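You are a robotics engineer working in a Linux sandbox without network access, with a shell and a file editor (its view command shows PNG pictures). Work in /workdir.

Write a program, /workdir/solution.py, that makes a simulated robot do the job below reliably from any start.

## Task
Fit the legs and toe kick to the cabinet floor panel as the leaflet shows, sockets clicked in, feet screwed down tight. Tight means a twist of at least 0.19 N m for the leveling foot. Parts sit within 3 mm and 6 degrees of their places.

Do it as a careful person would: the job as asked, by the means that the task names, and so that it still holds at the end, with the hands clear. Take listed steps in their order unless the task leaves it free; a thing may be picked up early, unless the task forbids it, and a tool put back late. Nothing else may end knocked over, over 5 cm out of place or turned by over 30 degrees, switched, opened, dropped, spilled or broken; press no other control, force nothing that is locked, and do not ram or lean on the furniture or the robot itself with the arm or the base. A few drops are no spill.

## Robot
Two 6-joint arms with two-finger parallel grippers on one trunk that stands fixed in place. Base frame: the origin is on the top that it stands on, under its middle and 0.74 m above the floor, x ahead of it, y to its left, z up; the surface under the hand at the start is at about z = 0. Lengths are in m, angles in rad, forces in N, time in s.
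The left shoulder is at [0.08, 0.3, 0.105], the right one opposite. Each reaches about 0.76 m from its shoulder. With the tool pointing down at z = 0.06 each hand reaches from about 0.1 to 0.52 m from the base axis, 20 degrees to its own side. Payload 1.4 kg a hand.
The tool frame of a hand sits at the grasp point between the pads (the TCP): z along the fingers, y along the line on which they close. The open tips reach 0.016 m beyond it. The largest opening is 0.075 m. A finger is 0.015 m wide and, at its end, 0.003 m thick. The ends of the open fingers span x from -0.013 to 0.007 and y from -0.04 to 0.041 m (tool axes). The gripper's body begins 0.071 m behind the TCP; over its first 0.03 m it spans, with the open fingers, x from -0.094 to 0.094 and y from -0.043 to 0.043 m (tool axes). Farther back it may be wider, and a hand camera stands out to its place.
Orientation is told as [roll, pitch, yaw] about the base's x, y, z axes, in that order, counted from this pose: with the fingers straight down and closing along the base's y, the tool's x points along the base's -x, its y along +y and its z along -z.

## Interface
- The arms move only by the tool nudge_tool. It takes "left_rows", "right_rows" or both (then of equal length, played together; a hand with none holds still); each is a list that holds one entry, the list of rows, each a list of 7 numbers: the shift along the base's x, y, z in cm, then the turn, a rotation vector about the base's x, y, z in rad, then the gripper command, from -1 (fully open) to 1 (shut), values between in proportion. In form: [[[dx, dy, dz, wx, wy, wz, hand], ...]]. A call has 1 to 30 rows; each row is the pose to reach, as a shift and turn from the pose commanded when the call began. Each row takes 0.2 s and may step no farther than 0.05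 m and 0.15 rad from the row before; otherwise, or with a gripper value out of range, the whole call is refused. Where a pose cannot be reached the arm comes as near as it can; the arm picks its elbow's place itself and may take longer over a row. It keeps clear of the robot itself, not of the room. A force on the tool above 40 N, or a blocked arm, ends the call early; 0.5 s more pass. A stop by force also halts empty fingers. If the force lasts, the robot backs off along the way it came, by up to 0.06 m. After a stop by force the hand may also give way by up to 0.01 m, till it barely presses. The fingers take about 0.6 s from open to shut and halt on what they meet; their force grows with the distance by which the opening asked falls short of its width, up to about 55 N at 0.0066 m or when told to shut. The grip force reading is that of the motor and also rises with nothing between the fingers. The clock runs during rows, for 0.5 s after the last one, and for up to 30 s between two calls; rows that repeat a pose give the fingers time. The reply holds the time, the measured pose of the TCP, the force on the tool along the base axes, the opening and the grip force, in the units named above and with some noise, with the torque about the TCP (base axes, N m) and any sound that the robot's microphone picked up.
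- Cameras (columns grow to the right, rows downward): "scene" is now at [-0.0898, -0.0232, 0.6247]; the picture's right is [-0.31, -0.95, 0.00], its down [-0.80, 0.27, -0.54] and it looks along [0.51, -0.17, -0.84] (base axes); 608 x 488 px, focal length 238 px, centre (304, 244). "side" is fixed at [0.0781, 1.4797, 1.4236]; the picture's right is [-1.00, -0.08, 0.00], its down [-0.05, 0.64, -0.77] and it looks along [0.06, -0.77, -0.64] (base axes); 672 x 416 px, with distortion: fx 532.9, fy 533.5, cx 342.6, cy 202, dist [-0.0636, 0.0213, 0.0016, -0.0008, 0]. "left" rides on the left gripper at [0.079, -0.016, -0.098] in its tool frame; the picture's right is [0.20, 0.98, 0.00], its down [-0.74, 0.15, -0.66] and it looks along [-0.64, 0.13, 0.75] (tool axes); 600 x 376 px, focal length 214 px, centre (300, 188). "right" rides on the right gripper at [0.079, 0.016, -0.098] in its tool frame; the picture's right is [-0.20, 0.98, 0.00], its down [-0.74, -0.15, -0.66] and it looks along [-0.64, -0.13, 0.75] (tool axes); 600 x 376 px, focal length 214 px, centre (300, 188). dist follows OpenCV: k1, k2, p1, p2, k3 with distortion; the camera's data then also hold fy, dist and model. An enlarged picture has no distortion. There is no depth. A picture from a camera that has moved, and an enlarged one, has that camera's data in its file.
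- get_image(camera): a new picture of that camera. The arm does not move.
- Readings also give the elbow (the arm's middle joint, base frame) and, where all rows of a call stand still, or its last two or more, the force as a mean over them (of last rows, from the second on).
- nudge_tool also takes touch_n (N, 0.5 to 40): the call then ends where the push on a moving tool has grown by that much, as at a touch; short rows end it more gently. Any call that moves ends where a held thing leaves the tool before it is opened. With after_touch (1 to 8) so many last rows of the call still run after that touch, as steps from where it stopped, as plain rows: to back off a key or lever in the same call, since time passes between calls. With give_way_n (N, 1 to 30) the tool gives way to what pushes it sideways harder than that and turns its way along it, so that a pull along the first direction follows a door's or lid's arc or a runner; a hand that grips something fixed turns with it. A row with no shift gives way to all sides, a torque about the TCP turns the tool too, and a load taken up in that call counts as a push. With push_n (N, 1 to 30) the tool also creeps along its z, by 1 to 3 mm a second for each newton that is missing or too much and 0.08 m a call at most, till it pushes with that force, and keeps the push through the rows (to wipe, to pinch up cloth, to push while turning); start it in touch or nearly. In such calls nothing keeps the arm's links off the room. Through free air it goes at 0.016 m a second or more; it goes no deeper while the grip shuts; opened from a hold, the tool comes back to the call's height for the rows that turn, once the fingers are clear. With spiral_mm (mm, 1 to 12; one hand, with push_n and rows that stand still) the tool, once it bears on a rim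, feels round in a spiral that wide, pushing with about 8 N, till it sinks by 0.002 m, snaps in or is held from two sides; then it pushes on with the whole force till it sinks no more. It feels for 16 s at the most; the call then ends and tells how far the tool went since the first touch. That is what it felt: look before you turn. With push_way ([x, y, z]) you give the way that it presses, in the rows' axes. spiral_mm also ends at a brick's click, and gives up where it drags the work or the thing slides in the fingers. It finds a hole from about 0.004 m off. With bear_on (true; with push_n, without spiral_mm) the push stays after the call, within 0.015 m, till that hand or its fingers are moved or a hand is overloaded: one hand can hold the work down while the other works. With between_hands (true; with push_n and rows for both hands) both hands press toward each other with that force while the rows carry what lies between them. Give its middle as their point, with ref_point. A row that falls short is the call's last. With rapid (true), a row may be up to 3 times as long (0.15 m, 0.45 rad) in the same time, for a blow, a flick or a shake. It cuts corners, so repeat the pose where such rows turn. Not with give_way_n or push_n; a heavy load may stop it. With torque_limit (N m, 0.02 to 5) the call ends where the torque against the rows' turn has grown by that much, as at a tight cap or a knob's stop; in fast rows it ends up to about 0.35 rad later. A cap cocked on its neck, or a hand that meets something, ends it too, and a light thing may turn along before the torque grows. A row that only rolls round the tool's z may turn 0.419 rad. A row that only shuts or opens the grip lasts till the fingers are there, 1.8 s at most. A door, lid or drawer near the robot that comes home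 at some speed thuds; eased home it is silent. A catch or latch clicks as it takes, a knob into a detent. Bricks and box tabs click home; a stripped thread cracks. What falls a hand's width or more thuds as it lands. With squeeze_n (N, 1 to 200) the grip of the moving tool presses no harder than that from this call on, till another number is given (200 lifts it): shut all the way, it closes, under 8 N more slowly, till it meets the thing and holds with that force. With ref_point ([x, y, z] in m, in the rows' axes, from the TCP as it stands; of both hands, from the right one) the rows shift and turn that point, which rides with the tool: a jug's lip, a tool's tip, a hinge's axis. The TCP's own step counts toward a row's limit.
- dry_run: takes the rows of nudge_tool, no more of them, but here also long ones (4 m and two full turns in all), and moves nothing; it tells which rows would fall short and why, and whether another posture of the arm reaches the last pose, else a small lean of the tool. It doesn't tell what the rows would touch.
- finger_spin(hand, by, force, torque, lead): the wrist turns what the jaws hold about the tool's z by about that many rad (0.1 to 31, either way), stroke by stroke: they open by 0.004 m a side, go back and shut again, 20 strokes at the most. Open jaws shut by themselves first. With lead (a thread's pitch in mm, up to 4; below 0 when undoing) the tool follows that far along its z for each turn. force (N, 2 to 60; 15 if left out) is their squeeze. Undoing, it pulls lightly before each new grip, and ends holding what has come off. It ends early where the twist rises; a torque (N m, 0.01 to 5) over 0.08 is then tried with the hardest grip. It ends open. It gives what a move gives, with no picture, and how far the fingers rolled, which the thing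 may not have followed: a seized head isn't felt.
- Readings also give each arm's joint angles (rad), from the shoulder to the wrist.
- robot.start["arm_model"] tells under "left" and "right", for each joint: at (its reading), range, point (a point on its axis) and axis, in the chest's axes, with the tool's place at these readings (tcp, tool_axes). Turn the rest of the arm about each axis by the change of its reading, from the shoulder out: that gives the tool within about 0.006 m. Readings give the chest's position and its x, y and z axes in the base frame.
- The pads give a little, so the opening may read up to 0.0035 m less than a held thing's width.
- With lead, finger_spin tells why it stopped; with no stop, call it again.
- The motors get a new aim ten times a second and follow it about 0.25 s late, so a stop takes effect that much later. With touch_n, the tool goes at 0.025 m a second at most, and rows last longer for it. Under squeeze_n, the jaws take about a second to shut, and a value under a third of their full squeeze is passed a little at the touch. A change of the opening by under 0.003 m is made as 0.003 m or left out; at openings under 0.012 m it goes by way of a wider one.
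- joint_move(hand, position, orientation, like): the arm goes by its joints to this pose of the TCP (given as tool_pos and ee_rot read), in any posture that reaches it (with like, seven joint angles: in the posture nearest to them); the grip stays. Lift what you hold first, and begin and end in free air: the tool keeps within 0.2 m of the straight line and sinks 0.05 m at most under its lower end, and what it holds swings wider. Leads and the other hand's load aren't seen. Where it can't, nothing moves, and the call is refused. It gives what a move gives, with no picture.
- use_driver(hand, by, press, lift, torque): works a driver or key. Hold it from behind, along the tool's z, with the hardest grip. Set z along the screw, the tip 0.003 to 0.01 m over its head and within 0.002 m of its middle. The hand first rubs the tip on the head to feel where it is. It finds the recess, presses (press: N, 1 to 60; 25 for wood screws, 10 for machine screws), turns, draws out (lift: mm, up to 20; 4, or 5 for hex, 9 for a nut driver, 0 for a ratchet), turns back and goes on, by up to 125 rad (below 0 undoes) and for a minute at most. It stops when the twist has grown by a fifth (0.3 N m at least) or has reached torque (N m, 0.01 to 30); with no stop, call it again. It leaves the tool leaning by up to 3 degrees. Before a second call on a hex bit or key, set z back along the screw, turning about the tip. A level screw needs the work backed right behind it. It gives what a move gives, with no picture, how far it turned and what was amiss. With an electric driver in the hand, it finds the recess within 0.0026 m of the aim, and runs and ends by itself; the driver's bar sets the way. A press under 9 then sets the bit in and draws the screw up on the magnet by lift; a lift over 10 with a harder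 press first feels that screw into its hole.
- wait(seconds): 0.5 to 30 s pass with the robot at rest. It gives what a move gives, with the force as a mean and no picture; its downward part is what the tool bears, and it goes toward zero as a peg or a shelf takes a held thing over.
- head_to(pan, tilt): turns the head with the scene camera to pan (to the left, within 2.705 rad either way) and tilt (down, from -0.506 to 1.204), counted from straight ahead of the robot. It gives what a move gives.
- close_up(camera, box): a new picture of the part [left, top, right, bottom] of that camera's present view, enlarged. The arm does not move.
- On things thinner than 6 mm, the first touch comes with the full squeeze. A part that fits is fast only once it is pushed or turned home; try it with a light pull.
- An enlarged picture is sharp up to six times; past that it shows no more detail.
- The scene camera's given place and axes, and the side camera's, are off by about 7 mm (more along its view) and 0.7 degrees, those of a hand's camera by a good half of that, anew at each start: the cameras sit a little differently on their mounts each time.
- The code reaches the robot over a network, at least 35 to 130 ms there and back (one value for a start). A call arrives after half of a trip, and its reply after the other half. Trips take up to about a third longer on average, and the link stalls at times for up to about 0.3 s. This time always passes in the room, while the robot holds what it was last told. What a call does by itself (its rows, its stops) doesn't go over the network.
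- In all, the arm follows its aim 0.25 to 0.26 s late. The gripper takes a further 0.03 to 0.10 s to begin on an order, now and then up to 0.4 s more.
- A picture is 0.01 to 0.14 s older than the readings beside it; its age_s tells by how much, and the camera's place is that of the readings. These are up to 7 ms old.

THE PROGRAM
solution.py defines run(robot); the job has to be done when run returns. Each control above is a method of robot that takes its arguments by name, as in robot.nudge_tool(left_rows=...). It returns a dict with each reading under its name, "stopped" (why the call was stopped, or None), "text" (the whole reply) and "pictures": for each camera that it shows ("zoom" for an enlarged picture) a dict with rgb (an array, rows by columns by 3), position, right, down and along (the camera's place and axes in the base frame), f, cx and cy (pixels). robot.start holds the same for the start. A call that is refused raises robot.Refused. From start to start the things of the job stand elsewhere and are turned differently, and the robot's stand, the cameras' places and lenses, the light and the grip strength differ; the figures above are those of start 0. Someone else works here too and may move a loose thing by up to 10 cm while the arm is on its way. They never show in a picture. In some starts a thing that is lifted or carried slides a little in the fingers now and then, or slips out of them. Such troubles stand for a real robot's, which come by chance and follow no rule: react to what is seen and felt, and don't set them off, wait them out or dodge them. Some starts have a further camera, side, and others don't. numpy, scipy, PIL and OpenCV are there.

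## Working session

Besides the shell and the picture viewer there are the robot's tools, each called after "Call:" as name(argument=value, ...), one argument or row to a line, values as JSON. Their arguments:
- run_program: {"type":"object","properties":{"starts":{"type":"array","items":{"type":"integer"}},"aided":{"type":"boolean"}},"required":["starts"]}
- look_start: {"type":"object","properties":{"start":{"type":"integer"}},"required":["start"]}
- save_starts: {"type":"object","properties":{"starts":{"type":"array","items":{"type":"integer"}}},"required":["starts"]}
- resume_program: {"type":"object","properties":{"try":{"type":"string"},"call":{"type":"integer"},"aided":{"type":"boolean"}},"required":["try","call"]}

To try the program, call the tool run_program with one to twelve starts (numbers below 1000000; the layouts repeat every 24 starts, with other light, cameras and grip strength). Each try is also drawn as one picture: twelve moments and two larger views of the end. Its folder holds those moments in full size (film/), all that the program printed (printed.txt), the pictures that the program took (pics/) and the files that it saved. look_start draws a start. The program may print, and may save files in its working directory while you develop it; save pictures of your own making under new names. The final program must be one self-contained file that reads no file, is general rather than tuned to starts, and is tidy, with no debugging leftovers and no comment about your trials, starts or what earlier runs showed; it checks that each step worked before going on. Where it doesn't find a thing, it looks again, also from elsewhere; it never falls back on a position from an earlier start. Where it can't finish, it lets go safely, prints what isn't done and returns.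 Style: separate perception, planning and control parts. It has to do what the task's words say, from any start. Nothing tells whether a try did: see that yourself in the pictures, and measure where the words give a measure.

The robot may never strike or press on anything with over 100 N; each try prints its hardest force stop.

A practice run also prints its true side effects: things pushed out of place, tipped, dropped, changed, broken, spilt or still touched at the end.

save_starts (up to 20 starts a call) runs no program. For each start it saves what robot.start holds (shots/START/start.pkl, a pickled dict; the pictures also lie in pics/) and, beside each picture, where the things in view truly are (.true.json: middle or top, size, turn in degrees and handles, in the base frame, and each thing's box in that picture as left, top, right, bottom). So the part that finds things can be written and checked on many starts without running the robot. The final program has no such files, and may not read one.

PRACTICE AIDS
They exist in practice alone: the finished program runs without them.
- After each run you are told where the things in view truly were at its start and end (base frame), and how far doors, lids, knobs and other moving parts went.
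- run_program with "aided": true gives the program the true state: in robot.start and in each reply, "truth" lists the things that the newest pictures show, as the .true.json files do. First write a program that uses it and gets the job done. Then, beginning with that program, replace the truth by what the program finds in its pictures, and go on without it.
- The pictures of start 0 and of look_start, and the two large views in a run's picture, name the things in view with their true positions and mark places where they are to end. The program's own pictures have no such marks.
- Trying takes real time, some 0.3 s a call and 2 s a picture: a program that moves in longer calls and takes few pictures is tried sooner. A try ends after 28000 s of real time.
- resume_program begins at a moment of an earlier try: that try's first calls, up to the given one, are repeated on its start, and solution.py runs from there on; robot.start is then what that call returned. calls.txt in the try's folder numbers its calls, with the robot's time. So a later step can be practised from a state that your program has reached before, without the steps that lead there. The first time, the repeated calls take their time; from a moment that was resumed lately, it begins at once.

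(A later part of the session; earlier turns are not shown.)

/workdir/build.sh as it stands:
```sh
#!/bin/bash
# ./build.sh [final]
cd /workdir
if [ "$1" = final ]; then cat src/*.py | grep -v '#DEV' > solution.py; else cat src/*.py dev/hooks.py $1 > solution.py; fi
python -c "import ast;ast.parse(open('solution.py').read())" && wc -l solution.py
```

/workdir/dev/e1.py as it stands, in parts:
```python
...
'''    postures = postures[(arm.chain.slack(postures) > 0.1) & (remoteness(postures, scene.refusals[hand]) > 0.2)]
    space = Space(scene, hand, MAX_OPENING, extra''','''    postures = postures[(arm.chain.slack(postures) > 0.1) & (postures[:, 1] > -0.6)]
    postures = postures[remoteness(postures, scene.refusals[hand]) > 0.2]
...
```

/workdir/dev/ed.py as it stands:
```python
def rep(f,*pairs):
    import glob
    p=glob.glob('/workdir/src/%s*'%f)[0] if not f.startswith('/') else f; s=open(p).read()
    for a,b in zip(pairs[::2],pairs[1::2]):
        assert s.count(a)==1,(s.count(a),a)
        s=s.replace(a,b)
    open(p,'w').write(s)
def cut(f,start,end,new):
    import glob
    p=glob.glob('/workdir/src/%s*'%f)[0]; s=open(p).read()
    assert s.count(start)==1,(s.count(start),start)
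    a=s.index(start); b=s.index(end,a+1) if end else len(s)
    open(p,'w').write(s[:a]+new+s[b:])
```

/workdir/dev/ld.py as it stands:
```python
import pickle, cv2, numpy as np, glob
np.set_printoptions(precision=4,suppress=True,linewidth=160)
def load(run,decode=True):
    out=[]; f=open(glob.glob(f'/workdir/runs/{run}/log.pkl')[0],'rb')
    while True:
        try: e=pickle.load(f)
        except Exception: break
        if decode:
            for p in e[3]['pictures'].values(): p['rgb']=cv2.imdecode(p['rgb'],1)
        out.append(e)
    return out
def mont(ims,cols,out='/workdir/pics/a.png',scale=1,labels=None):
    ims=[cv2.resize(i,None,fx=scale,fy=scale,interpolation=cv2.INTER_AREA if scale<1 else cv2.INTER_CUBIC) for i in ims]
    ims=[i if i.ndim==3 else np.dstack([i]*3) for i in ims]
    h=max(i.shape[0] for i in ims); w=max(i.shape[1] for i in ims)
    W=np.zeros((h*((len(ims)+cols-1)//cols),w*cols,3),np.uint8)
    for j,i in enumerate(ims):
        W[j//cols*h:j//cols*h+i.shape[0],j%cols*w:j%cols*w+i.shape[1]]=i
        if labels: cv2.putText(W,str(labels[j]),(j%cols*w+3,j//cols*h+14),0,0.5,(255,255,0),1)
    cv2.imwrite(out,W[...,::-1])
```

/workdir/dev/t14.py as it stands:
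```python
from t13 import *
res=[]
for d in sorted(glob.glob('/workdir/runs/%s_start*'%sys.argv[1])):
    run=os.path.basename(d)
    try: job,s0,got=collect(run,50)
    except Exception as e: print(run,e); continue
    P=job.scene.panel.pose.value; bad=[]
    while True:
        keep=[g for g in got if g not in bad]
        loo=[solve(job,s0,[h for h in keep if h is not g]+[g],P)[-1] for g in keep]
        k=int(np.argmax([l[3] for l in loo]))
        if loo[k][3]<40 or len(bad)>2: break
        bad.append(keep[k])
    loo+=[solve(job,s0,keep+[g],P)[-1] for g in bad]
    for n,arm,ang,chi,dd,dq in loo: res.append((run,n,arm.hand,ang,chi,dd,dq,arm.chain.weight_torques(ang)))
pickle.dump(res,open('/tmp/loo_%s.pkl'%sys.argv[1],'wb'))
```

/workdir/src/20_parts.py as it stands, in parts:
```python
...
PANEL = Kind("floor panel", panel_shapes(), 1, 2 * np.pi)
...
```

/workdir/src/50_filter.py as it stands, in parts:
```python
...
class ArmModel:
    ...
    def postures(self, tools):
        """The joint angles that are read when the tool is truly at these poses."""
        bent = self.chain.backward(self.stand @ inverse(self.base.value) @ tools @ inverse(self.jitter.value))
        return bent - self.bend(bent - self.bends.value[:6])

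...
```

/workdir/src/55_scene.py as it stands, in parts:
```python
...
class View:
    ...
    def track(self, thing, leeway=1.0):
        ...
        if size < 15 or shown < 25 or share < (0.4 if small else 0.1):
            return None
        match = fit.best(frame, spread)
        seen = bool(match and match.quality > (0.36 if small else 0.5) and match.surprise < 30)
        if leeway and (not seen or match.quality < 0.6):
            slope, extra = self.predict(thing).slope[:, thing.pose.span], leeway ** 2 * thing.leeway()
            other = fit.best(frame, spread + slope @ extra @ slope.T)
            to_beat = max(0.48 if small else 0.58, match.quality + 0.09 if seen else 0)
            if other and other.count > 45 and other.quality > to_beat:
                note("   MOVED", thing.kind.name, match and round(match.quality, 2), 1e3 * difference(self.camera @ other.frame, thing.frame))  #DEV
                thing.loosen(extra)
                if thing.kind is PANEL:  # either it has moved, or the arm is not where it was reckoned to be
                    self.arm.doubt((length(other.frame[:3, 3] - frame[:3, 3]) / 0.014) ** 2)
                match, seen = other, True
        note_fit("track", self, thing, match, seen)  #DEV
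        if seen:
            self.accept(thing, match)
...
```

```bash
cd /workdir/runs; grep -h -A1 "MOVED floor" 049*/out.txt 050*/out.txt 052*/out.txt | grep "track floor" | awk '{print $9}' | sort -n | tr '\n' ' '; echo; grep -H "MOVED floor" 052*/out.txt | cut -c1-130; for r in 052_start132 052_start128; do n=$(grep -n "SETBACK" $r/out.txt | head -1 | cut -d: -f1); head -$n $r/out.txt | grep -E "missing|try leaflet q 0.[6-9]" | tail -9 | cut -c1-150; tail -n +$n $r/out.txt | grep -m2 FOUND; done
```

```text
54 66 85 87 89 92 96 102 104 120 121 166 173 174 174 186 188 192 196 198 207 212 216 238 244 258 260 260 260 260 260 260 260 260 260 260 260 
052_start120/out.txt:[791 1955s]    MOVED floor panel 0.74 [ 0.96 -4.77 -0.46 -1.79  0.69 -5.81]
052_start122/out.txt:[495 895s]    MOVED floor panel 0.02 [ -0.31 -19.83   0.08  -0.73   0.1   -5.23]
052_start122/out.txt:[569 1065s]    MOVED floor panel 0.53 [ -0.11 -17.11   0.25  -3.23   0.91  -2.82]
052_start122/out.txt:[648 1240s]    MOVED floor panel 0.8 [-0.2  -6.73  0.47 -0.79  0.96 -0.22]
052_start122/out.txt:[656 1254s]    MOVED floor panel 0.86 [-0.1  10.43 -0.63  7.15 -2.74  4.43]
052_start126/out.txt:[24 48s]    MOVED floor panel 0.82 [-4.9   5.8  -1.52  4.47  8.49  4.67]
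052_start127/out.txt:[168 399s]    MOVED floor panel 0.72 [ 2.43  0.99  0.62 -2.09 -1.1   1.86]
052_start127/out.txt:[204 472s]    MOVED floor panel 0.89 [-1.56  0.88 -0.22 -0.49  0.52 -3.7 ]
052_start128/out.txt:[96 213s]    MOVED floor panel 0.72 [ 2.82  0.99 -0.12  0.61 -0.71  6.55]
052_start129/out.txt:[131 311s]    MOVED floor panel 0.88 [ 2.37  1.09  0.14 -1.8   0.33  5.44]
[52 129s]     try leaflet q 0.84 n 46 s 2.9 d 0.43 [ 505 -218    1] None 
[52 129s]     try leaflet q 0.84 n 46 s 2.7 d 0.43 [ 505 -218    1] None 
[52 129s]     try leaflet q 0.84 n 46 s 2.7 d 0.43 [ 505 -218    1] None 
[52 129s]     try leaflet q 0.84 n 46 s 4.1 d 0.43 [ 505 -218    1] None 
[52 129s] missing ['leaflet']
[54 134s] missing ['leaflet']
[57 141s]     try leaflet q 0.94 n 60 s 0.5 d 0.54 [ 508 -223    0] None 
[57 141s]     try leaflet q 0.94 n 60 s 6.1 d 0.54 [ 508 -223    0] None 
[57 142s] missing ['leaflet']
[64 154s]     FOUND leaflet q 0.82 n 169 s 24.6 d 0.37 [ 503 -216    3] True 
[177 397s]     FOUND leg socket q 0.80 n 108 s 0.3 d 0.28 [110 125   0] True 
[50 127s] missing ['leg socket', 'leveling foot', 'leveling foot', 'leveling foot']
[53 135s] missing ['leg socket', 'leveling foot', 'leveling foot', 'leveling foot']
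[56 140s] missing ['leg socket', 'leveling foot']
[58 144s] missing ['leg socket', 'leveling foot']
[61 149s] missing ['leg socket', 'leveling foot']
[63 155s] missing ['leveling foot']
[66 161s] missing ['leveling foot']
[69 166s] missing ['leveling foot']
[72 170s] missing ['leveling foot']
[78 180s]     FOUND leveling foot q 0.52 n 94 s 0.4 d 0.43 [ 387 -635    0] True 
```

```bash
cd /workdir/dev; rm /tmp/loo_*; timeout 560 python3 t14.py 052; python3 - <<'E'
from ld import *
R=sum([pickle.load(open(f,'rb')) for f in glob.glob('/tmp/loo_*.pkl')],[])
print(len(R),np.percentile([r[4] for r in R],[50,90,97]))
for r in R:
    if r[4]>18: print(r[0],r[1],r[2],'chi %5.1f'%r[4],np.round(r[3],2),np.round(r[7][1],2),np.round(np.degrees(r[6]),1))
E
cd ../runs; grep -E "^\[(2[0-7]) " 052_start126/out.txt | grep -E "move|floor" | cut -c1-170;  grep -E "^\[(78[5-9]|79[0-9]|80[0-2]) " 052_start120/out.txt | grep -E "floor|foot (T|F)" | cut -c1-170
```

```text
146 [ 2.0089  5.6443 14.8873]
052_start120 8 right chi  23.4 [ 0.59 -0.54  1.89  1.42  1.57 -0.06] 0.38 [-0.9 -0.1  0.1 -0.3 -0.5  0.3]
052_start126 24 right chi  40.8 [ 0.29 -0.58  2.04  1.41  1.5   0.52] 0.25 [-1.4  0.1  0.  -0.3 -0.2 -1. ]
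[20 42s]   move left t 49.2 tool [260.7  56.  165.2] lead [-1715  -535   354     3    27  -215] F [-3.9, 4.6, -4.8] T [0.02, -0.03, -0.02] w 0.0749  
[21 43s]     track floor panel q 0.84 n 260 s 0.8 d 0.39 [ 311 -168    0] True 
[22 46s]   move left t 52.8 tool [192.8 456.4 201.5] lead [1710  543 -374    3  -26  211] F [2.9, 0.3, 3.7] T [0.15, -0.02, 0.14] w 0.0749  
[23 48s]   move right t 54.8 tool [ 195.  -220.7  179.8] lead [-1123   230  -228    21   109  -486] F [1.0, -2.6, 2.3] T [0.08, -0.01, 0.08] w 0.0749  
[24 48s]    MOVED floor panel 0.82 [-4.9   5.8  -1.52  4.47  8.49  4.67]
[24 48s]     track floor panel q 0.83 n 260 s 8.4 d 0.33 [ 308 -163   -2] True 
[25 51s]   move right t 58.4 tool [242.  -93.7 203. ] lead [-630 -509  451    9  -99 1149] F [-4.0, -5.3, -6.1] T [-0.06, 0.1, -0.05] w 0.0749  
[26 52s]     track floor panel q 0.87 n 260 s 6.5 d 0.29 [ 321 -169    4] True 
[27 67s]   move right t 66.0 tool [ 191.  -456.5  203.5] lead [1768  283 -206  -53   -3 -635] F [2.0, -1.6, 3.0] T [-0.07, -0.01, 0.03] w 0.0749  
[791 1955s]    MOVED floor panel 0.74 [ 0.96 -4.77 -0.46 -1.79  0.69 -5.81]
[791 1955s]     track floor panel q 0.74 n 92 s 1.8 d 0.39 [ 308 -177    0] True 
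[799 1961s]     track floor panel q 0.77 n 84 s 0.3 d 0.39 [ 308 -172    1] True 
```

```bash
cd /workdir/dev; python3 - <<'E'
from ed import *
rep('60','(postures[:, 1] > -0.6)','(postures[:, 1] > -0.5)')
rep('55','if other and other.count > 45 and other.quality > to_beat:','if other and other.count > (80 if thing.kind is PANEL else 45) and other.quality > to_beat:')
E
cd ..; ./build.sh
```

```text
2547 solution.py
```

Call:
run_program(
  starts=[133,134,135,136,137,138,139,140,141,142,143,144],
)

```text
start 133: the program ran to its end; ended at 1446 s after 871 calls; force stops 0; side effects: none; picture: runs/053_start133/film.png
truly, at the start (base frame, m): leg post middle [0.16, -0.475, 0.057], turned -90.0 degrees; leg post middle [0.23, -0.475, 0.057], turned -90.0 degrees; leg post middle [0.3, -0.475, 0.057], turned -90.0 degrees; leg post middle [0.37, -0.475, 0.057], turned -90.0 degrees; kick board clip middle [0.455, 0.108, 0.015], turned -90.0 degrees; kick board clip middle [0.309, 0.221, 0.015], turned -114.0 degrees; toe kick board middle [0.315, 0.03, 0.042], turned 0.0 degrees; leg socket middle [0.135, 0.103, 0.019], turned -75.0 degrees; leveling foot middle [0.063, -0.488, 0.02], turned -101.0 degrees; leg socket middle [0.032, 0.125, 0.019], turned -95.0 degrees; leveling foot middle [0.126, -0.616, 0.02], turned -91.0 degrees; leg socket middle [0.253, 0.101, 0.019], turned -86.0 degrees; leveling foot middle [0.294, -0.568, 0.02], turned -92.0 degrees; leg socket middle [0.137, 0.193, 0.019], turned -55.0 degrees; leveling foot middle [0.29, -0.666, 0.02], turned -72.0 degrees; cabinet base leaflet middle [0.56, -0.306, 0.133], turned -94.0 degrees
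truly, at the end (base frame, m): leg post middle [0.174, -0.355, 0.075], turned -31.0 degrees; leg post middle [0.174, -0.085, 0.075], turned 30.0 degrees; leg post middle [0.304, -0.355, 0.075], turned -87.0 degrees; leg post middle [0.304, -0.085, 0.075], turned -27.0 degrees; kick board clip middle [0.319, -0.355, 0.038], turned -90.0 degrees; kick board clip middle [0.319, -0.085, 0.038], turned -90.0 degrees; toe kick board middle [0.35, -0.218, 0.062], turned 90.0 degrees; leg socket middle [0.304, -0.085, 0.027], turned -90.0 degrees; leveling foot middle [0.174, -0.085, 0.124], turned -7.0 degrees; leg socket middle [0.174, -0.085, 0.027], turned -89.0 degrees; leveling foot middle [0.305, -0.355, 0.124], turned -98.0 degrees; leg socket middle [0.304, -0.355, 0.027], turned -151.0 degrees; leveling foot middle [0.305, -0.085, 0.124], turned 45.0 degrees; leg socket middle [0.174, -0.355, 0.027], turned 31.0 degrees; leveling foot middle [0.174, -0.355, 0.124], turned 15.0 degrees; cabinet floor panel middle [0.249, -0.22, 0.009], turned -90.0 degrees
Setback: no free path
All parts are fitted and the feet are tight.

start 134: the program ran to its end; ended at 1364 s after 816 calls; force stops 0; side effects: none; picture: runs/053_start134/film.png
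truly, at the start (base frame, m): leg post middle [0.21, -0.425, 0.057], turned -90.0 degrees; leg post middle [0.28, -0.425, 0.057], turned -90.0 degrees; leg post middle [0.35, -0.425, 0.057], turned -90.0 degrees; leg post middle [0.42, -0.425, 0.057], turned -90.0 degrees; kick board clip middle [0.422, 0.165, 0.015], turned -64.0 degrees; kick board clip middle [0.453, 0.268, 0.015], turned -117.0 degrees; toe kick board middle [0.365, 0.08, 0.042], turned 0.0 degrees; leg socket middle [0.116, 0.038, 0.019], turned -128.0 degrees; leveling foot middle [0.197, -0.497, 0.02], turned -94.0 degrees; leg socket middle [0.175, 0.164, 0.019], turned -82.0 degrees; leveling foot middle [0.206, -0.611, 0.02], turned -104.0 degrees; leg socket middle [0.294, 0.154, 0.019], turned -79.0 degrees; leveling foot middle [0.4, -0.548, 0.02], turned -96.0 degrees; leg socket middle [0.302, 0.283, 0.019], turned -74.0 degrees; leveling foot middle [0.31, -0.568, 0.02], turned -78.0 degrees; screw box middle [0.358, -0.891, 0.238], turned -86.0 degrees
truly, at the end (base frame, m): leg post middle [0.225, -0.305, 0.075], turned -33.0 degrees; leg post middle [0.224, -0.035, 0.075], turned 28.0 degrees; leg post middle [0.355, -0.305, 0.075], turned -33.0 degrees; leg post middle [0.354, -0.035, 0.075], turned -26.0 degrees; kick board clip middle [0.37, -0.305, 0.038], turned -90.0 degrees; kick board clip middle [0.369, -0.035, 0.038], turned -90.0 degrees; toe kick board middle [0.4, -0.168, 0.062], turned 90.0 degrees; leg socket middle [0.225, -0.305, 0.027], turned -150.0 degrees; leveling foot middle [0.225, -0.305, 0.124], turned 17.0 degrees; leg socket middle [0.355, -0.305, 0.027], turned 148.0 degrees; leveling foot middle [0.224, -0.035, 0.124], turned -43.0 degrees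; leg socket middle [0.224, -0.035, 0.027], turned -150.0 degrees; leveling foot middle [0.355, -0.305, 0.124], turned -112.0 degrees; leg socket middle [0.354, -0.035, 0.027], turned -89.0 degrees; leveling foot middle [0.355, -0.035, 0.124], turned 18.0 degrees; cabinet floor panel middle [0.3, -0.17, 0.009], turned -90.0 degrees
All parts are fitted and the feet are tight.

start 135: the program ran to its end; ended at 1546 s after 956 calls; force stops 0; side effects: none; picture: runs/053_start135/film.png
truly, at the start (base frame, m): leg post middle [0.21, -0.425, 0.057], turned -90.0 degrees; leg post middle [0.28, -0.425, 0.057], turned -90.0 degrees; leg post middle [0.35, -0.425, 0.057], turned -90.0 degrees; leg post middle [0.42, -0.425, 0.057], turned -90.0 degrees; kick board clip middle [0.462, 0.178, 0.015], turned -89.0 degrees; kick board clip middle [0.475, 0.248, 0.015], turned -92.0 degrees; toe kick board middle [0.365, 0.08, 0.042], turned 0.0 degrees; leg socket middle [0.156, 0.151, 0.019], turned -108.0 degrees; leveling foot middle [0.112, -0.494, 0.02], turned -96.0 degrees; leg socket middle [0.193, 0.245, 0.019], turned -103.0 degrees; leveling foot middle [0.155, -0.598, 0.02], turned -43.0 degrees; leg socket middle [0.276, 0.163, 0.019], turned -68.0 degrees; leveling foot middle [0.253, -0.517, 0.02], turned -92.0 degrees; leg socket middle [0.281, 0.275, 0.019], turned -92.0 degrees; leveling foot middle [0.374, -0.569, 0.02], turned -76.0 degrees; screw box middle [0.359, -0.89, 0.298], turned -88.0 degrees
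truly, at the end (base frame, m): leg post middle [0.225, -0.305, 0.075], turned -32.0 degrees; leg post middle [0.225, -0.035, 0.075], turned 27.0 degrees; leg post middle [0.356, -0.305, 0.075], turned -88.0 degrees; leg post middle [0.355, -0.035, 0.075], turned -26.0 degrees; kick board clip middle [0.37, -0.035, 0.038], turned -90.0 degrees; kick board clip middle [0.37, -0.305, 0.038], turned -90.0 degrees; toe kick board middle [0.401, -0.17, 0.062], turned 90.0 degrees; leg socket middle [0.355, -0.035, 0.027], turned -150.0 degrees; leveling foot middle [0.225, -0.305, 0.124], turned 38.0 degrees; leg socket middle [0.225, -0.305, 0.027], turned 30.0 degrees; leveling foot middle [0.225, -0.035, 0.124], turned 17.0 degrees; leg socket middle [0.355, -0.305, 0.027], turned 148.0 degrees; leveling foot middle [0.356, -0.035, 0.124], turned 73.0 degrees; leg socket middle [0.225, -0.035, 0.027], turned -91.0 degrees; leveling foot middle [0.356, -0.305, 0.124], turned -83.0 degrees; cabinet floor panel middle [0.3, -0.17, 0.009], turned -90.0 degrees
Setback: the toe kick board doesn't sit in its place
Setback: the toe kick board doesn't sit in its place
All parts are fitted and the feet are tight.

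start 136: the program ran to its end; ended at 1543 s after 948 calls; force stops 0; side effects: none; picture: runs/053_start136/film.png
truly, at the start (base frame, m): leg post middle [0.16, -0.475, 0.057], turned -90.0 degrees; leg post middle [0.23, -0.475, 0.057], turned -90.0 degrees; leg post middle [0.3, -0.475, 0.057], turned -90.0 degrees; leg post middle [0.37, -0.475, 0.057], turned -90.0 degrees; kick board clip middle [0.363, 0.116, 0.015], turned -63.0 degrees; kick board clip middle [0.305, 0.253, 0.015], turned -99.0 degrees; toe kick board middle [0.315, 0.03, 0.042], turned 0.0 degrees; leg socket middle [0.141, 0.096, 0.019], turned -102.0 degrees; leveling foot middle [0.139, -0.574, 0.02], turned -91.0 degrees; leg socket middle [0.037, 0.129, 0.019], turned -78.0 degrees; leveling foot middle [0.027, -0.514, 0.02], turned -108.0 degrees; leg socket middle [0.226, 0.106, 0.019], turned -69.0 degrees; leveling foot middle [0.276, -0.562, 0.02], turned -80.0 degrees; leg socket middle [0.196, 0.195, 0.019], turned -36.0 degrees; leveling foot middle [0.335, -0.666, 0.02], turned -59.0 degrees; cabinet base leaflet middle [0.554, -0.342, 0.133], turned -86.0 degrees
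truly, at the end (base frame, m): leg post middle [0.174, -0.355, 0.075], turned -153.0 degrees; leg post middle [0.175, -0.085, 0.075], turned 27.0 degrees; leg post middle [0.305, -0.085, 0.075], turned -27.0 degrees; leg post middle [0.305, -0.355, 0.075], turned -88.0 degrees; kick board clip middle [0.319, -0.355, 0.038], turned -90.0 degrees; kick board clip middle [0.32, -0.085, 0.038], turned -90.0 degrees; toe kick board middle [0.35, -0.22, 0.062], turned 90.0 degrees; leg socket middle [0.304, -0.355, 0.027], turned -152.0 degrees; leveling foot middle [0.176, -0.085, 0.124], turned 16.0 degrees; leg socket middle [0.174, -0.355, 0.027], turned -151.0 degrees; leveling foot middle [0.174, -0.355, 0.124], turned 53.0 degrees; leg socket middle [0.305, -0.085, 0.027], turned -91.0 degrees; leveling foot middle [0.305, -0.085, 0.124], turned 49.0 degrees; leg socket middle [0.175, -0.085, 0.027], turned -31.0 degrees; leveling foot middle [0.305, -0.355, 0.124], turned 30.0 degrees; cabinet floor panel middle [0.25, -0.22, 0.009], turned -90.0 degrees
Setback: the toe kick board doesn't sit in its place
All parts are fitted and the feet are tight.

start 137: the program ran to its end; ended at 1478 s after 764 calls; force stops 0; side effects: base clip1 on the floor; picture: runs/053_start137/film.png
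truly, at the start (base frame, m): leg post middle [0.21, -0.425, 0.057], turned -90.0 degrees; leg post middle [0.28, -0.425, 0.057], turned -90.0 degrees; leg post middle [0.35, -0.425, 0.057], turned -90.0 degrees; leg post middle [0.42, -0.425, 0.057], turned -90.0 degrees; kick board clip middle [0.395, 0.156, 0.015], turned -97.0 degrees; kick board clip middle [0.392, 0.267, 0.015], turned -59.0 degrees; toe kick board middle [0.358, 0.081, 0.042], turned 0.0 degrees; leg socket middle [0.103, 0.127, 0.019], turned -85.0 degrees; leveling foot middle [0.092, -0.483, 0.02], turned -65.0 degrees; leg socket middle [0.159, 0.225, 0.019], turned -58.0 degrees; leveling foot middle [0.205, -0.631, 0.02], turned -114.0 degrees; leg socket middle [0.293, 0.163, 0.019], turned -74.0 degrees; leveling foot middle [0.3, -0.506, 0.02], turned -72.0 degrees; leg socket middle [0.263, 0.275, 0.019], turned -44.0 degrees; leveling foot middle [0.334, -0.632, 0.02], turned -37.0 degrees
truly, at the end (base frame, m): leg post middle [0.21, -0.425, 0.057], turned -90.0 degrees; leg post middle [0.28, -0.425, 0.057], turned -90.0 degrees; leg post middle [0.35, -0.425, 0.057], turned -90.0 degrees; leg post middle [0.42, -0.425, 0.057], turned -90.0 degrees; kick board clip middle [0.37, -0.035, 0.037], turned -89.0 degrees; toe kick board middle [0.358, 0.081, 0.042], turned 0.0 degrees; leg socket middle [0.355, -0.035, 0.027], turned -150.0 degrees; leveling foot middle [0.092, -0.483, 0.02], turned -65.0 degrees; leg socket middle [0.226, -0.305, 0.027], turned 91.0 degrees; leveling foot middle [0.205, -0.631, 0.02], turned -114.0 degrees; leg socket middle [0.356, -0.305, 0.027], turned -151.0 degrees; leveling foot middle [0.3, -0.506, 0.02], turned -72.0 degrees; leg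 socket middle [0.225, -0.035, 0.027], turned -90.0 degrees; leveling foot middle [0.334, -0.632, 0.02], turned -37.0 degrees; cabinet floor panel middle [0.3, -0.17, 0.009], turned -90.0 degrees
Setback: the kick board clip doesn't go in
Setback: the kick board clip is not where it was
Setback: the kick board clip can't be found
Setback: the kick board clip can't be found
Setback: the kick board clip can't be found
Setback: the kick board clip can't be found
Setback: the kick board clip can't be found
Setback: the kick board clip can't be found
Setback: the kick board clip can't be found
Setback: the kick board clip can't be found
Setback: the kick board clip can't be found
Setback: the kick board clip can't be found
Not fitted: kick board clip, leg post, leg post, leg post, leg post, toe kick board, leveling foot, leveling foot, leveling foot, leveling foot

start 138: the program ran to its end; ended at 1486 s after 924 calls; force stops 0; side effects: none; picture: runs/053_start138/film.png
truly, at the start (base frame, m): leg post middle [0.16, -0.475, 0.057], turned -90.0 degrees; leg post middle [0.23, -0.475, 0.057], turned -90.0 degrees; leg post middle [0.3, -0.475, 0.057], turned -90.0 degrees; leg post middle [0.37, -0.475, 0.057], turned -90.0 degrees; kick board clip middle [0.358, 0.113, 0.015], turned -115.0 degrees; kick board clip middle [0.411, 0.21, 0.015], turned -103.0 degrees; toe kick board middle [0.315, 0.03, 0.042], turned 0.0 degrees; leg socket middle [0.147, 0.112, 0.019], turned -76.0 degrees; leveling foot middle [0.103, -0.56, 0.02], turned -127.0 degrees; leg socket middle [0.053, 0.12, 0.019], turned -115.0 degrees; leveling foot middle [0.147, -0.65, 0.02], turned -85.0 degrees; leg socket middle [0.248, 0.111, 0.019], turned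 -66.0 degrees; leveling foot middle [0.344, -0.592, 0.02], turned -68.0 degrees; leg socket middle [0.243, 0.192, 0.019], turned -82.0 degrees; leveling foot middle [0.221, -0.677, 0.02], turned -84.0 degrees; cabinet base leaflet middle [0.551, -0.255, 0.133], turned -95.0 degrees
truly, at the end (base frame, m): leg post middle [0.175, -0.354, 0.075], turned -89.0 degrees; leg post middle [0.305, -0.085, 0.075], turned -27.0 degrees; leg post middle [0.175, -0.084, 0.075], turned 27.0 degrees; leg post middle [0.304, -0.354, 0.075], turned -88.0 degrees; kick board clip middle [0.319, -0.355, 0.038], turned -90.0 degrees; kick board clip middle [0.32, -0.084, 0.038], turned -90.0 degrees; toe kick board middle [0.35, -0.219, 0.062], turned 90.0 degrees; leg socket middle [0.304, -0.354, 0.027], turned -152.0 degrees; leveling foot middle [0.175, -0.084, 0.124], turned -56.0 degrees; leg socket middle [0.174, -0.354, 0.027], turned -90.0 degrees; leveling foot middle [0.304, -0.354, 0.124], turned -70.0 degrees; leg socket middle [0.305, -0.084, 0.027], turned -30.0 degrees; leveling foot middle [0.305, -0.085, 0.124], turned 24.0 degrees; leg socket middle [0.175, -0.084, 0.027], turned -151.0 degrees; leveling foot middle [0.174, -0.354, 0.124], turned 7.0 degrees; cabinet floor panel middle [0.25, -0.219, 0.009], turned -90.0 degrees
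Setback: the toe kick board can't be found
Setback: no hand can do this with the leg post
Setback: no hand can do this with the leg post
Setback: the toe kick board doesn't sit in its place
All parts are fitted and the feet are tight.

start 139: the program ran to its end; ended at 1651 s after 1024 calls; force stops 0; side effects: none; picture: runs/053_start139/film.png
truly, at the start (base frame, m): leg post middle [0.21, -0.425, 0.057], turned -90.0 degrees; leg post middle [0.28, -0.425, 0.057], turned -90.0 degrees; leg post middle [0.35, -0.425, 0.057], turned -90.0 degrees; leg post middle [0.42, -0.425, 0.057], turned -90.0 degrees; kick board clip middle [0.383, 0.165, 0.015], turned -85.0 degrees; kick board clip middle [0.512, 0.181, 0.015], turned -62.0 degrees; toe kick board middle [0.365, 0.08, 0.042], turned 0.0 degrees; leg socket middle [0.113, 0.142, 0.019], turned -79.0 degrees; leveling foot middle [0.129, -0.51, 0.02], turned -110.0 degrees; leg socket middle [0.159, 0.227, 0.019], turned -53.0 degrees; leveling foot middle [0.17, -0.633, 0.02], turned -88.0 degrees; leg socket middle [0.292, 0.165, 0.019], turned -68.0 degrees; leveling foot middle [0.321, -0.508, 0.02], turned -81.0 degrees; leg socket middle [0.256, 0.298, 0.019], turned -45.0 degrees; leveling foot middle [0.245, -0.632, 0.02], turned -96.0 degrees; screw box middle [0.358, -0.891, 0.238], turned -86.0 degrees
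truly, at the end (base frame, m): leg post middle [0.225, -0.305, 0.075], turned -35.0 degrees; leg post middle [0.224, -0.035, 0.075], turned -33.0 degrees; leg post middle [0.355, -0.305, 0.075], turned -92.0 degrees; leg post middle [0.355, -0.035, 0.075], turned -26.0 degrees; kick board clip middle [0.369, -0.035, 0.038], turned -90.0 degrees; kick board clip middle [0.37, -0.305, 0.038], turned -90.0 degrees; toe kick board middle [0.4, -0.17, 0.062], turned 90.0 degrees; leg socket middle [0.355, -0.305, 0.027], turned 90.0 degrees; leveling foot middle [0.225, -0.305, 0.124], turned 27.0 degrees; leg socket middle [0.225, -0.305, 0.027], turned -32.0 degrees; leveling foot middle [0.224, -0.035, 0.124], turned -32.0 degrees; leg socket middle [0.224, -0.035, 0.027], turned -91.0 degrees; leveling foot middle [0.355, -0.035, 0.124], turned 35.0 degrees; leg socket middle [0.355, -0.035, 0.027], turned -150.0 degrees; leveling foot middle [0.356, -0.305, 0.124], turned -109.0 degrees; cabinet floor panel middle [0.3, -0.17, 0.009], turned -90.0 degrees
Setback: the leveling foot can't be found
Setback: stopped in row 1 (left hand): the held thing left the tool; the commanded pose is now the 
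Setback: stopped in row 4 (right hand): the held thing left the tool; the commanded pose is now the
Setback: stopped in row 3 (right hand): the held thing left the tool; the commanded pose is now the
Setback: out of reach
Setback: the toe kick board doesn't sit in its place
Setback: the toe kick board doesn't sit in its place
All parts are fitted and the feet are tight.

start 140: the program ran to its end; ended at 1419 s after 866 calls; force stops 0; side effects: none; picture: runs/053_start140/film.png
truly, at the start (base frame, m): leg post middle [0.16, -0.475, 0.057], turned -90.0 degrees; leg post middle [0.23, -0.475, 0.057], turned -90.0 degrees; leg post middle [0.3, -0.475, 0.057], turned -90.0 degrees; leg post middle [0.37, -0.475, 0.057], turned -90.0 degrees; kick board clip middle [0.37, 0.11, 0.015], turned -72.0 degrees; kick board clip middle [0.4, 0.235, 0.015], turned -104.0 degrees; toe kick board middle [0.315, 0.03, 0.042], turned 0.0 degrees; leg socket middle [0.032, 0.094, 0.019], turned -111.0 degrees; leveling foot middle [0.125, -0.563, 0.02], turned -98.0 degrees; leg socket middle [0.15, 0.24, 0.019], turned -77.0 degrees; leveling foot middle [0.041, -0.634, 0.02], turned -103.0 degrees; leg socket middle [0.236, 0.106, 0.019], turned -74.0 degrees; leveling foot middle [0.348, -0.583, 0.02], turned -77.0 degrees; leg socket middle [0.147, 0.126, 0.019], turned -48.0 degrees; leveling foot middle [0.233, -0.651, 0.02], turned -33.0 degrees; cabinet base leaflet middle [0.57, -0.233, 0.133], turned -92.0 degrees
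truly, at the end (base frame, m): leg post middle [0.174, -0.356, 0.075], turned -35.0 degrees; leg post middle [0.304, -0.085, 0.075], turned -27.0 degrees; leg post middle [0.174, -0.085, 0.075], turned 29.0 degrees; leg post middle [0.304, -0.355, 0.075], turned -86.0 degrees; kick board clip middle [0.319, -0.355, 0.038], turned -90.0 degrees; kick board clip middle [0.318, -0.085, 0.038], turned -90.0 degrees; toe kick board middle [0.349, -0.22, 0.062], turned 90.0 degrees; leg socket middle [0.173, -0.085, 0.027], turned -150.0 degrees; leveling foot middle [0.174, -0.085, 0.124], turned 32.0 degrees; leg socket middle [0.174, -0.355, 0.027], turned 28.0 degrees; leveling foot middle [0.174, -0.356, 0.124], turned 34.0 degrees; leg socket middle [0.304, -0.355, 0.027], turned -150.0 degrees; leveling foot middle [0.304, -0.085, 0.124], turned 35.0 degrees; leg socket middle [0.304, -0.085, 0.027], turned -91.0 degrees; leveling foot middle [0.304, -0.355, 0.124], turned -13.0 degrees; cabinet floor panel middle [0.249, -0.22, 0.009], turned -90.0 degrees
Setback: the kick board clip is not where it was
All parts are fitted and the feet are tight.

start 141: the program ran to its end; ended at 812 s after 487 calls; force stops 0; side effects: base kick is still touched; picture: runs/053_start141/film.png
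truly, at the start (base frame, m): leg post middle [0.21, -0.425, 0.057], turned -90.0 degrees; leg post middle [0.28, -0.425, 0.057], turned -90.0 degrees; leg post middle [0.35, -0.425, 0.057], turned -90.0 degrees; leg post middle [0.42, -0.425, 0.057], turned -90.0 degrees; kick board clip middle [0.385, 0.166, 0.015], turned -123.0 degrees; kick board clip middle [0.386, 0.273, 0.015], turned -110.0 degrees; toe kick board middle [0.365, 0.08, 0.042], turned 0.0 degrees; leg socket middle [0.124, 0.049, 0.019], turned -74.0 degrees; leveling foot middle [0.121, -0.454, 0.02], turned -79.0 degrees; leg socket middle [0.174, 0.184, 0.019], turned -100.0 degrees; leveling foot middle [0.098, -0.595, 0.02], turned -83.0 degrees; leg socket middle [0.288, 0.16, 0.019], turned -79.0 degrees; leveling foot middle [0.389, -0.535, 0.02], turned -53.0 degrees; leg socket middle [0.289, 0.272, 0.019], turned -29.0 degrees; leveling foot middle [0.223, -0.539, 0.02], turned -43.0 degrees; cabinet floor panel middle [0.3, -0.17, 0.009], turned -90.0 degrees
truly, at the end (base frame, m): leg post middle [0.225, -0.305, 0.075], turned -91.0 degrees; leg post middle [0.225, -0.035, 0.075], turned -32.0 degrees; leg post middle [0.355, -0.305, 0.075], turned -90.0 degrees; leg post middle [0.355, -0.035, 0.075], turned -31.0 degrees; kick board clip middle [0.369, -0.305, 0.037], turned -91.0 degrees; kick board clip middle [0.368, -0.031, 0.037], turned -73.0 degrees; toe kick board middle [0.192, -0.487, 0.162], turned -44.0 degrees; leg socket middle [0.355, -0.305, 0.027], turned -150.0 degrees; leveling foot middle [0.121, -0.454, 0.02], turned -79.0 degrees; leg socket middle [0.225, -0.305, 0.027], turned -31.0 degrees; leveling foot middle [0.098, -0.595, 0.02], turned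 -83.0 degrees; leg socket middle [0.225, -0.035, 0.027], turned -91.0 degrees; leveling foot middle [0.389, -0.535, 0.02], turned -53.0 degrees; leg socket middle [0.355, -0.035, 0.027], turned -91.0 degrees; leveling foot middle [0.223, -0.539, 0.02], turned -43.0 degrees; cabinet floor panel middle [0.3, -0.17, 0.009], turned -90.0 degrees
Setback: the leg socket is not where it was
Setback: joint 4 at its end (1 is at the shoulder)
Setback: no hand can do this with the toe kick board
Setback: no hand can do this with the toe kick board
Setback: no hand can do this with the toe kick board
Setback: no hand can do this with the toe kick board
Setback: no hand can do this with the toe kick board
Setback: no hand can do this with the toe kick board
Setback: no hand can do this with the toe kick board
Setback: no hand can do this with the toe kick board
Setback: no hand can do this with the toe kick board
Not fitted: toe kick board, leveling foot, leveling foot, leveling foot, leveling foot

start 142: the program ran to its end; ended at 1586 s after 953 calls; force stops 0; side effects: none; picture: runs/053_start142/film.png
truly, at the start (base frame, m): leg post middle [0.21, -0.425, 0.057], turned -90.0 degrees; leg post middle [0.28, -0.425, 0.057], turned -90.0 degrees; leg post middle [0.35, -0.425, 0.057], turned -90.0 degrees; leg post middle [0.42, -0.425, 0.057], turned -90.0 degrees; kick board clip middle [0.443, 0.16, 0.015], turned -68.0 degrees; kick board clip middle [0.402, 0.253, 0.015], turned -117.0 degrees; toe kick board middle [0.365, 0.08, 0.042], turned 0.0 degrees; leg socket middle [0.099, 0.079, 0.019], turned -68.0 degrees; leveling foot middle [0.141, -0.493, 0.02], turned -99.0 degrees; leg socket middle [0.158, 0.208, 0.019], turned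 -102.0 degrees; leveling foot middle [0.188, -0.616, 0.02], turned -72.0 degrees; leg socket middle [0.294, 0.158, 0.019], turned -85.0 degrees; leveling foot middle [0.292, -0.508, 0.02], turned -77.0 degrees; leg socket middle [0.264, 0.241, 0.019], turned -58.0 degrees; leveling foot middle [0.389, -0.548, 0.02], turned -57.0 degrees; screw box middle [0.358, -0.891, 0.238], turned -86.0 degrees
truly, at the end (base frame, m): leg post middle [0.225, -0.305, 0.075], turned -39.0 degrees; leg post middle [0.225, -0.035, 0.075], turned -32.0 degrees; leg post middle [0.355, -0.305, 0.075], turned -87.0 degrees; leg post middle [0.356, -0.035, 0.075], turned -26.0 degrees; kick board clip middle [0.37, -0.305, 0.038], turned -90.0 degrees; kick board clip middle [0.37, -0.035, 0.038], turned -90.0 degrees; toe kick board middle [0.4, -0.171, 0.062], turned 90.0 degrees; leg socket middle [0.355, -0.305, 0.027], turned -31.0 degrees; leveling foot middle [0.225, -0.306, 0.124], turned 33.0 degrees; leg socket middle [0.225, -0.305, 0.027], turned -35.0 degrees; leveling foot middle [0.225, -0.035, 0.124], turned -25.0 degrees; leg socket middle [0.225, -0.035, 0.027], turned -90.0 degrees; leveling foot middle [0.355, -0.305, 0.124], turned -99.0 degrees; leg socket middle [0.355, -0.035, 0.027], turned -90.0 degrees; leveling foot middle [0.356, -0.035, 0.124], turned 56.0 degrees; cabinet floor panel middle [0.3, -0.17, 0.009], turned -90.0 degrees
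Setback: the toe kick board doesn't sit in its place
All parts are fitted and the feet are tight.

start 143: the simulator could not run this start; take another

start 144: the program ran to its end; ended at 1487 s after 900 calls; force stops 0; side effects: none; picture: runs/053_start144/film.png
truly, at the start (base frame, m): leg post middle [0.21, -0.425, 0.057], turned -90.0 degrees; leg post middle [0.28, -0.425, 0.057], turned -90.0 degrees; leg post middle [0.35, -0.425, 0.057], turned -90.0 degrees; leg post middle [0.42, -0.425, 0.057], turned -90.0 degrees; kick board clip middle [0.378, 0.135, 0.015], turned -83.0 degrees; kick board clip middle [0.415, 0.277, 0.015], turned -80.0 degrees; toe kick board middle [0.365, 0.08, 0.042], turned 0.0 degrees; leg socket middle [0.184, 0.14, 0.019], turned -96.0 degrees; leveling foot middle [0.099, -0.442, 0.02], turned -119.0 degrees; leg socket middle [0.146, 0.218, 0.019], turned -83.0 degrees; leveling foot middle [0.138, -0.596, 0.02], turned -50.0 degrees; leg socket middle [0.268, 0.155, 0.019], turned -68.0 degrees; leveling foot middle [0.275, -0.509, 0.02], turned -80.0 degrees; leg socket middle [0.248, 0.296, 0.019], turned -22.0 degrees; leveling foot middle [0.387, -0.517, 0.02], turned -59.0 degrees; screw box middle [0.358, -0.891, 0.238], turned -86.0 degrees
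truly, at the end (base frame, m): leg post middle [0.225, -0.305, 0.075], turned -91.0 degrees; leg post middle [0.225, -0.035, 0.075], turned -33.0 degrees; leg post middle [0.355, -0.035, 0.075], turned -29.0 degrees; leg post middle [0.355, -0.305, 0.075], turned -87.0 degrees; kick board clip middle [0.37, -0.305, 0.038], turned -90.0 degrees; kick board clip middle [0.37, -0.035, 0.038], turned -91.0 degrees; toe kick board middle [0.4, -0.17, 0.062], turned 90.0 degrees; leg socket middle [0.355, -0.305, 0.027], turned 149.0 degrees; leveling foot middle [0.225, -0.305, 0.124], turned -101.0 degrees; leg socket middle [0.225, -0.305, 0.027], turned -151.0 degrees; leveling foot middle [0.355, -0.305, 0.124], turned 69.0 degrees; leg socket middle [0.225, -0.035, 0.027], turned -92.0 degrees; leveling foot middle [0.355, -0.035, 0.124], turned 22.0 degrees; leg socket middle [0.355, -0.035, 0.027], turned -153.0 degrees; leveling foot middle [0.225, -0.035, 0.124], turned 50.0 degrees; cabinet floor panel middle [0.3, -0.17, 0.009], turned -90.0 degrees
Setback: the arm would meet the robot's body
All parts are fitted and the feet are tight.
```

```bash
cd /workdir; sb(){ n=$(grep -n "SETBACK $2" runs/$1/out.txt | head -1 | cut -d: -f1); sed -n "$((n-$3)),$((n+$4))p" runs/$1/out.txt | grep -vE "$5" | sed 's/lead \[[^]]*\]//; s/  */ /g' | cut -c1-${6:-200}; echo; }; sb 053_start137 "the kick board clip doesn" 215 75 "track (le|fl)|try |true|move|missing" 130
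```

```text
[257 659s] track kick board clip q 0.81 n 154 s 0.2 d 0.15 [357 -34 71] True 
[260 667s] MOVED floor panel 0.9 [ 2.67 0.57 0.02 -1.02 -1.28 4.27]
[260 667s] track kick board clip q 0.77 n 155 s 0.2 d 0.15 [357 -35 54] True 
[261 668s] track kick board clip q 0.78 n 155 s 0.1 d 0.15 [357 -35 54] True 
[262 672s] at [-0.75 -0.1 -1.69 -0.93 -1.16 0.24]
[263 674s] at [-2.17 -0.67 -2.93 -0.86 4.59 -0.86]
[264 683s] at [-3.06 1.51 -2.95 2.18 6.45 9.4 ]
[268 693s] pushed 12 [ 0.23 2.41 20.73 -0.11 -36.78 -2.79] 
[269 694s] track kick board clip q 0.79 n 155 s 9.7 d 0.15 [359 -32 44] True 
[270 695s] track kick board clip q 0.78 n 155 s 1.8 d 0.15 [359 -33 44] True 
[270 695s] at [ 0.7 3.6 -2.49 -31.58 4.06 1.2 ]
[272 697s] track kick board clip q 0.78 n 155 s 0.2 d 0.15 [357 -30 48] True 
[273 698s] track kick board clip q 0.79 n 155 s 0.2 d 0.15 [357 -30 48] True 
[276 706s] track kick board clip q 0.78 n 153 s 0.0 d 0.15 [359 -34 53] True 
[277 706s] track kick board clip q 0.79 n 153 s 0.1 d 0.15 [359 -34 53] True 
[278 710s] at [ 0.39 0.31 -1.52 -1.8 -2.42 -0.77]
[279 712s] at [-0.34 0.37 -2.67 -0.13 4.18 0.05]
[280 721s] at [-2.25 2.35 -2.98 -1.42 5.93 10.91]
[284 732s] pushed 12 [ 1.54 1.54 20.56 -1.63 -42.6 -0.18] 
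[285 733s] track kick board clip q 0.79 n 161 s 16.0 d 0.15 [359 -33 44] True 
[286 734s] track kick board clip q 0.80 n 161 s 2.7 d 0.15 [359 -33 44] True 
[286 734s] at [ 0.9 2.29 -2.44 -39.56 6.2 8.2 ]
[291 757s] pushed 20 [ 0.81 1.45 21.27 1.87 -41.83 -2.99] 
[292 758s] track kick board clip q 0.80 n 156 s 12.9 d 0.15 [359 -33 44] True 
[293 759s] track kick board clip q 0.81 n 155 s 5.0 d 0.15 [359 -33 44] True 
[293 759s] at [ 0.88 2.79 -2.1 -31.89 3.9 8.7 ]
[294 770s] at [-1.34 0.71 -2.88 -4.67 10.67 7.42]
[296 772s] track kick board clip q 0.81 n 162 s 0.4 d 0.15 [357 -32 52] True 
[297 773s] track kick board clip q 0.84 n 162 s 1.2 d 0.15 [357 -32 52] True 
[301 785s] track kick board clip q 0.81 n 162 s 0.0 d 0.15 [359 -35 51] True 
[302 786s] track kick board clip q 0.86 n 162 s 0.8 d 0.15 [359 -35 51] True 
[303 790s] at [-0.73 1.21 -1.46 3.03 -0.3 0.38]
[304 793s] at [-0.96 1.62 -2.84 -1.6 2.94 1.78]
[305 803s] at [-1.46 0.61 -2.79 1.92 5.79 0.24]
[309 813s] pushed 12 [ 1.19 1.66 20.85 8.09 -42.79 -6.91] 
[310 814s] track kick board clip q 0.81 n 146 s 18.8 d 0.15 [359 -34 44] True 
[311 815s] track kick board clip q 0.85 n 146 s 3.3 d 0.15 [359 -34 44] True 
[311 815s] at [ 1.08 2.15 -2.32 -33.86 5.43 6.44]
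[316 839s] pushed 20 [ 1.81 1.32 20.93 0.15 -54.21 -2.77] 
[317 840s] track kick board clip q 0.84 n 142 s 26.2 d 0.15 [360 -34 44] True 
[318 841s] track kick board clip q 0.80 n 137 s 4.1 d 0.15 [359 -34 44] True 
[318 841s] at [ 1.23 2.02 -2.41 -44.5 3.48 19.2 ]
[319 853s] at [ -0.66 -0.27 -3.42 -13.52 0.5 12.03]
[321 856s] track kick board clip q 0.81 n 133 s 7.3 d 0.15 [359 -33 51] True 
[322 857s] track kick board clip q 0.80 n 133 s 0.8 d 0.15 [358 -33 52] True 
[326 870s] track kick board clip q 0.80 n 135 s 0.8 d 0.15 [358 -32 53] True 
[327 871s] track kick board clip q 0.80 n 135 s 1.9 d 0.15 [358 -32 53] True 
[328 875s] at [ 1.49 -0.39 1.63 -6.53 -4.09 -1.75]
[329 878s] at [-1.73 0.29 -2.77 -8.4 14.59 -0.55]
[330 890s] at [ -0.73 -0.32 -7.23 -10.41 27.75 1.78]
[334 902s] pushed 12 [ -1.05 -3.73 19.85 -19.95 -2.4 -9.62] 
[335 903s] track kick board clip q 0.81 n 133 s 3.4 d 0.15 [358 -38 43] True 
[336 904s] track kick board clip q 0.78 n 135 s 1.0 d 0.15 [358 -38 43] True 
[336 905s] at [ 0.94 -0.84 -3.34 -28.73 3.47 2.44]
[341 928s] pushed 20 [ -0.08 -3.06 20.48 -20.13 2.92 -8.56] 
[342 929s] track kick board clip q 0.80 n 135 s 0.4 d 0.15 [357 -38 44] True 
[343 930s] track kick board clip q 0.78 n 135 s 0.5 d 0.15 [357 -38 44] True 
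[343 930s] at [ 0.65 -1.2 -3.03 -17.96 2.22 -5.67]
[344 941s] at [ -1.27 -1.19 -6.78 -19.67 35.34 0.28]
[346 944s] track kick board clip q 0.81 n 135 s 0.4 d 0.15 [356 -34 48] True 
[347 945s] track kick board clip q 0.78 n 135 s 0.3 d 0.15 [356 -34 48] True 
[351 957s] track kick board clip q 0.81 n 135 s 0.2 d 0.15 [357 -36 53] True 
[352 958s] track kick board clip q 0.76 n 137 s 0.6 d 0.15 [357 -35 52] True 
[353 962s] at [-1.49 0.57 -0.55 -5.55 -2.57 0.44]
[354 964s] at [-2.44 1.06 -3.32 -2.82 7.12 2.53]
[355 974s] at [-1.95 -1.41 -4.97 3.76 16.9 -8.77]
[359 984s] pushed 12 [ -0.92 -3.05 21.78 -13.01 -8.53 -13.03] 
[360 984s] track kick board clip q 0.79 n 137 s 0.2 d 0.15 [357 -38 45] True 
[361 986s] track kick board clip q 0.76 n 137 s 0.2 d 0.15 [357 -37 45] True 
[361 986s] at [ 0.71 -0.33 -1.67 -14.72 -6.68 -10.05]
[361 986s] at [ 0.71 -0.33 -1.67 -14.72 -6.68 -10.05]
[363 989s] track kick board clip q 0.79 n 137 s 0.1 d 0.15 [357 -34 50] True 
[364 990s] track kick board clip q 0.75 n 137 s 0.2 d 0.15 [357 -35 49] True 
[364 990s] SETBACK the kick board clip doesn't go in 
[365 991s] checkpoint 365 []
[369 1000s] track kick board clip q 0.82 n 147 s 13.7 d 0.15 [320 439 48] True 
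[370 1001s] track kick board clip q 0.68 n 147 s 2.1 d 0.15 [320 439 49] True 
[374 1010s] CARRY left kick board clip [0.32 0.44 0. ] [ 0.36 -0.04 0.02] True 6.551346018566109 [ 27.82 4.91 -157.8 ]
[376 1012s] track kick board clip q 0.03 n 172 s 2.3 d 0.19 [325 437 0] False 
[377 1013s] track kick board clip q 0.03 n 172 s 8.6 d 0.19 [328 435 0] False 
[377 1013s] SETBACK the kick board clip is not where it was 
[377 1013s] checkpoint 377 []
[377 1013s] CARRY left kick board clip [ 0.39 0.16 -0. ] [ 0.36 -0.04 0.02] True 10.276901789446447 [ -5.24 -29.69 -19.54]
[380 1016s] track kick board clip q 0.81 n 161 s 1.3 d 0.16 [386 156 0] True 
[380 1017s] seat kick board clip None
[381 1017s] track kick board clip q 0.79 n 161 s 2.5 d 0.16 [386 156 0] True 
[381 1017s] spin kick board clip 0.0 [0.4 0. ]
[384 1021s] track kick board clip q 0.81 n 167 s 7.6 d 0.16 [386 158 -1] True 
[384 1021s] seat kick board clip None
[385 1023s] pick miss [ 0.34 -0.27 1.03 -4.47 -5.44 -1.18] [ 0.66 -0.13 5.44 -4.88 -4.85 -1.59]
[386 1025s] gripped 0.047 0.049
[391 1033s] track kick board clip q 0.78 n 128 s 1.6 d 0.14 [354 -29 72] True 
[392 1035s] track kick board clip q 0.79 n 126 s 0.7 d 0.14 [354 -29 72] True 
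[395 1044s] track kick board clip q 0.79 n 126 s 0.2 d 0.14 [356 -38 53] True 
[396 1045s] track kick board clip q 0.77 n 125 s 0.5 d 0.14 [356 -38 53] True 
[397 1050s] at [-1.01 -0.11 -1.37 6.1 2.07 -0.17]
[398 1052s] at [-1.09 0.5 -1.65 6.11 2.06 -0.16]
[399 1063s] at [ -0.9 1.14 -12.46 9.58 8.75 9.49]
[403 1075s] pushed 12 [ 0.93 -0.3 -0.74 -1.57 -3.4 5.95] 
[406 1079s] track kick board clip q 0.75 n 117 s 3.5 d 0.17 [357 -37 22] True 
[406 1079s] seat kick board clip None
[407 1080s] track kick board clip q 0.75 n 117 s 6.4 d 0.17 [357 -37 22] True 
[407 1080s] spin kick board clip 0.0 [0.65 0. ]
[407 1080s] FITTED kick board clip [-0.28 -0.51 -0.59 -1.12 7.2 23.25]
[407 1080s] checkpoint 407 []
[409 1083s] track kick board clip q 0.74 n 90 s 0.8 d 0.37 [358 -37 22] True 
```

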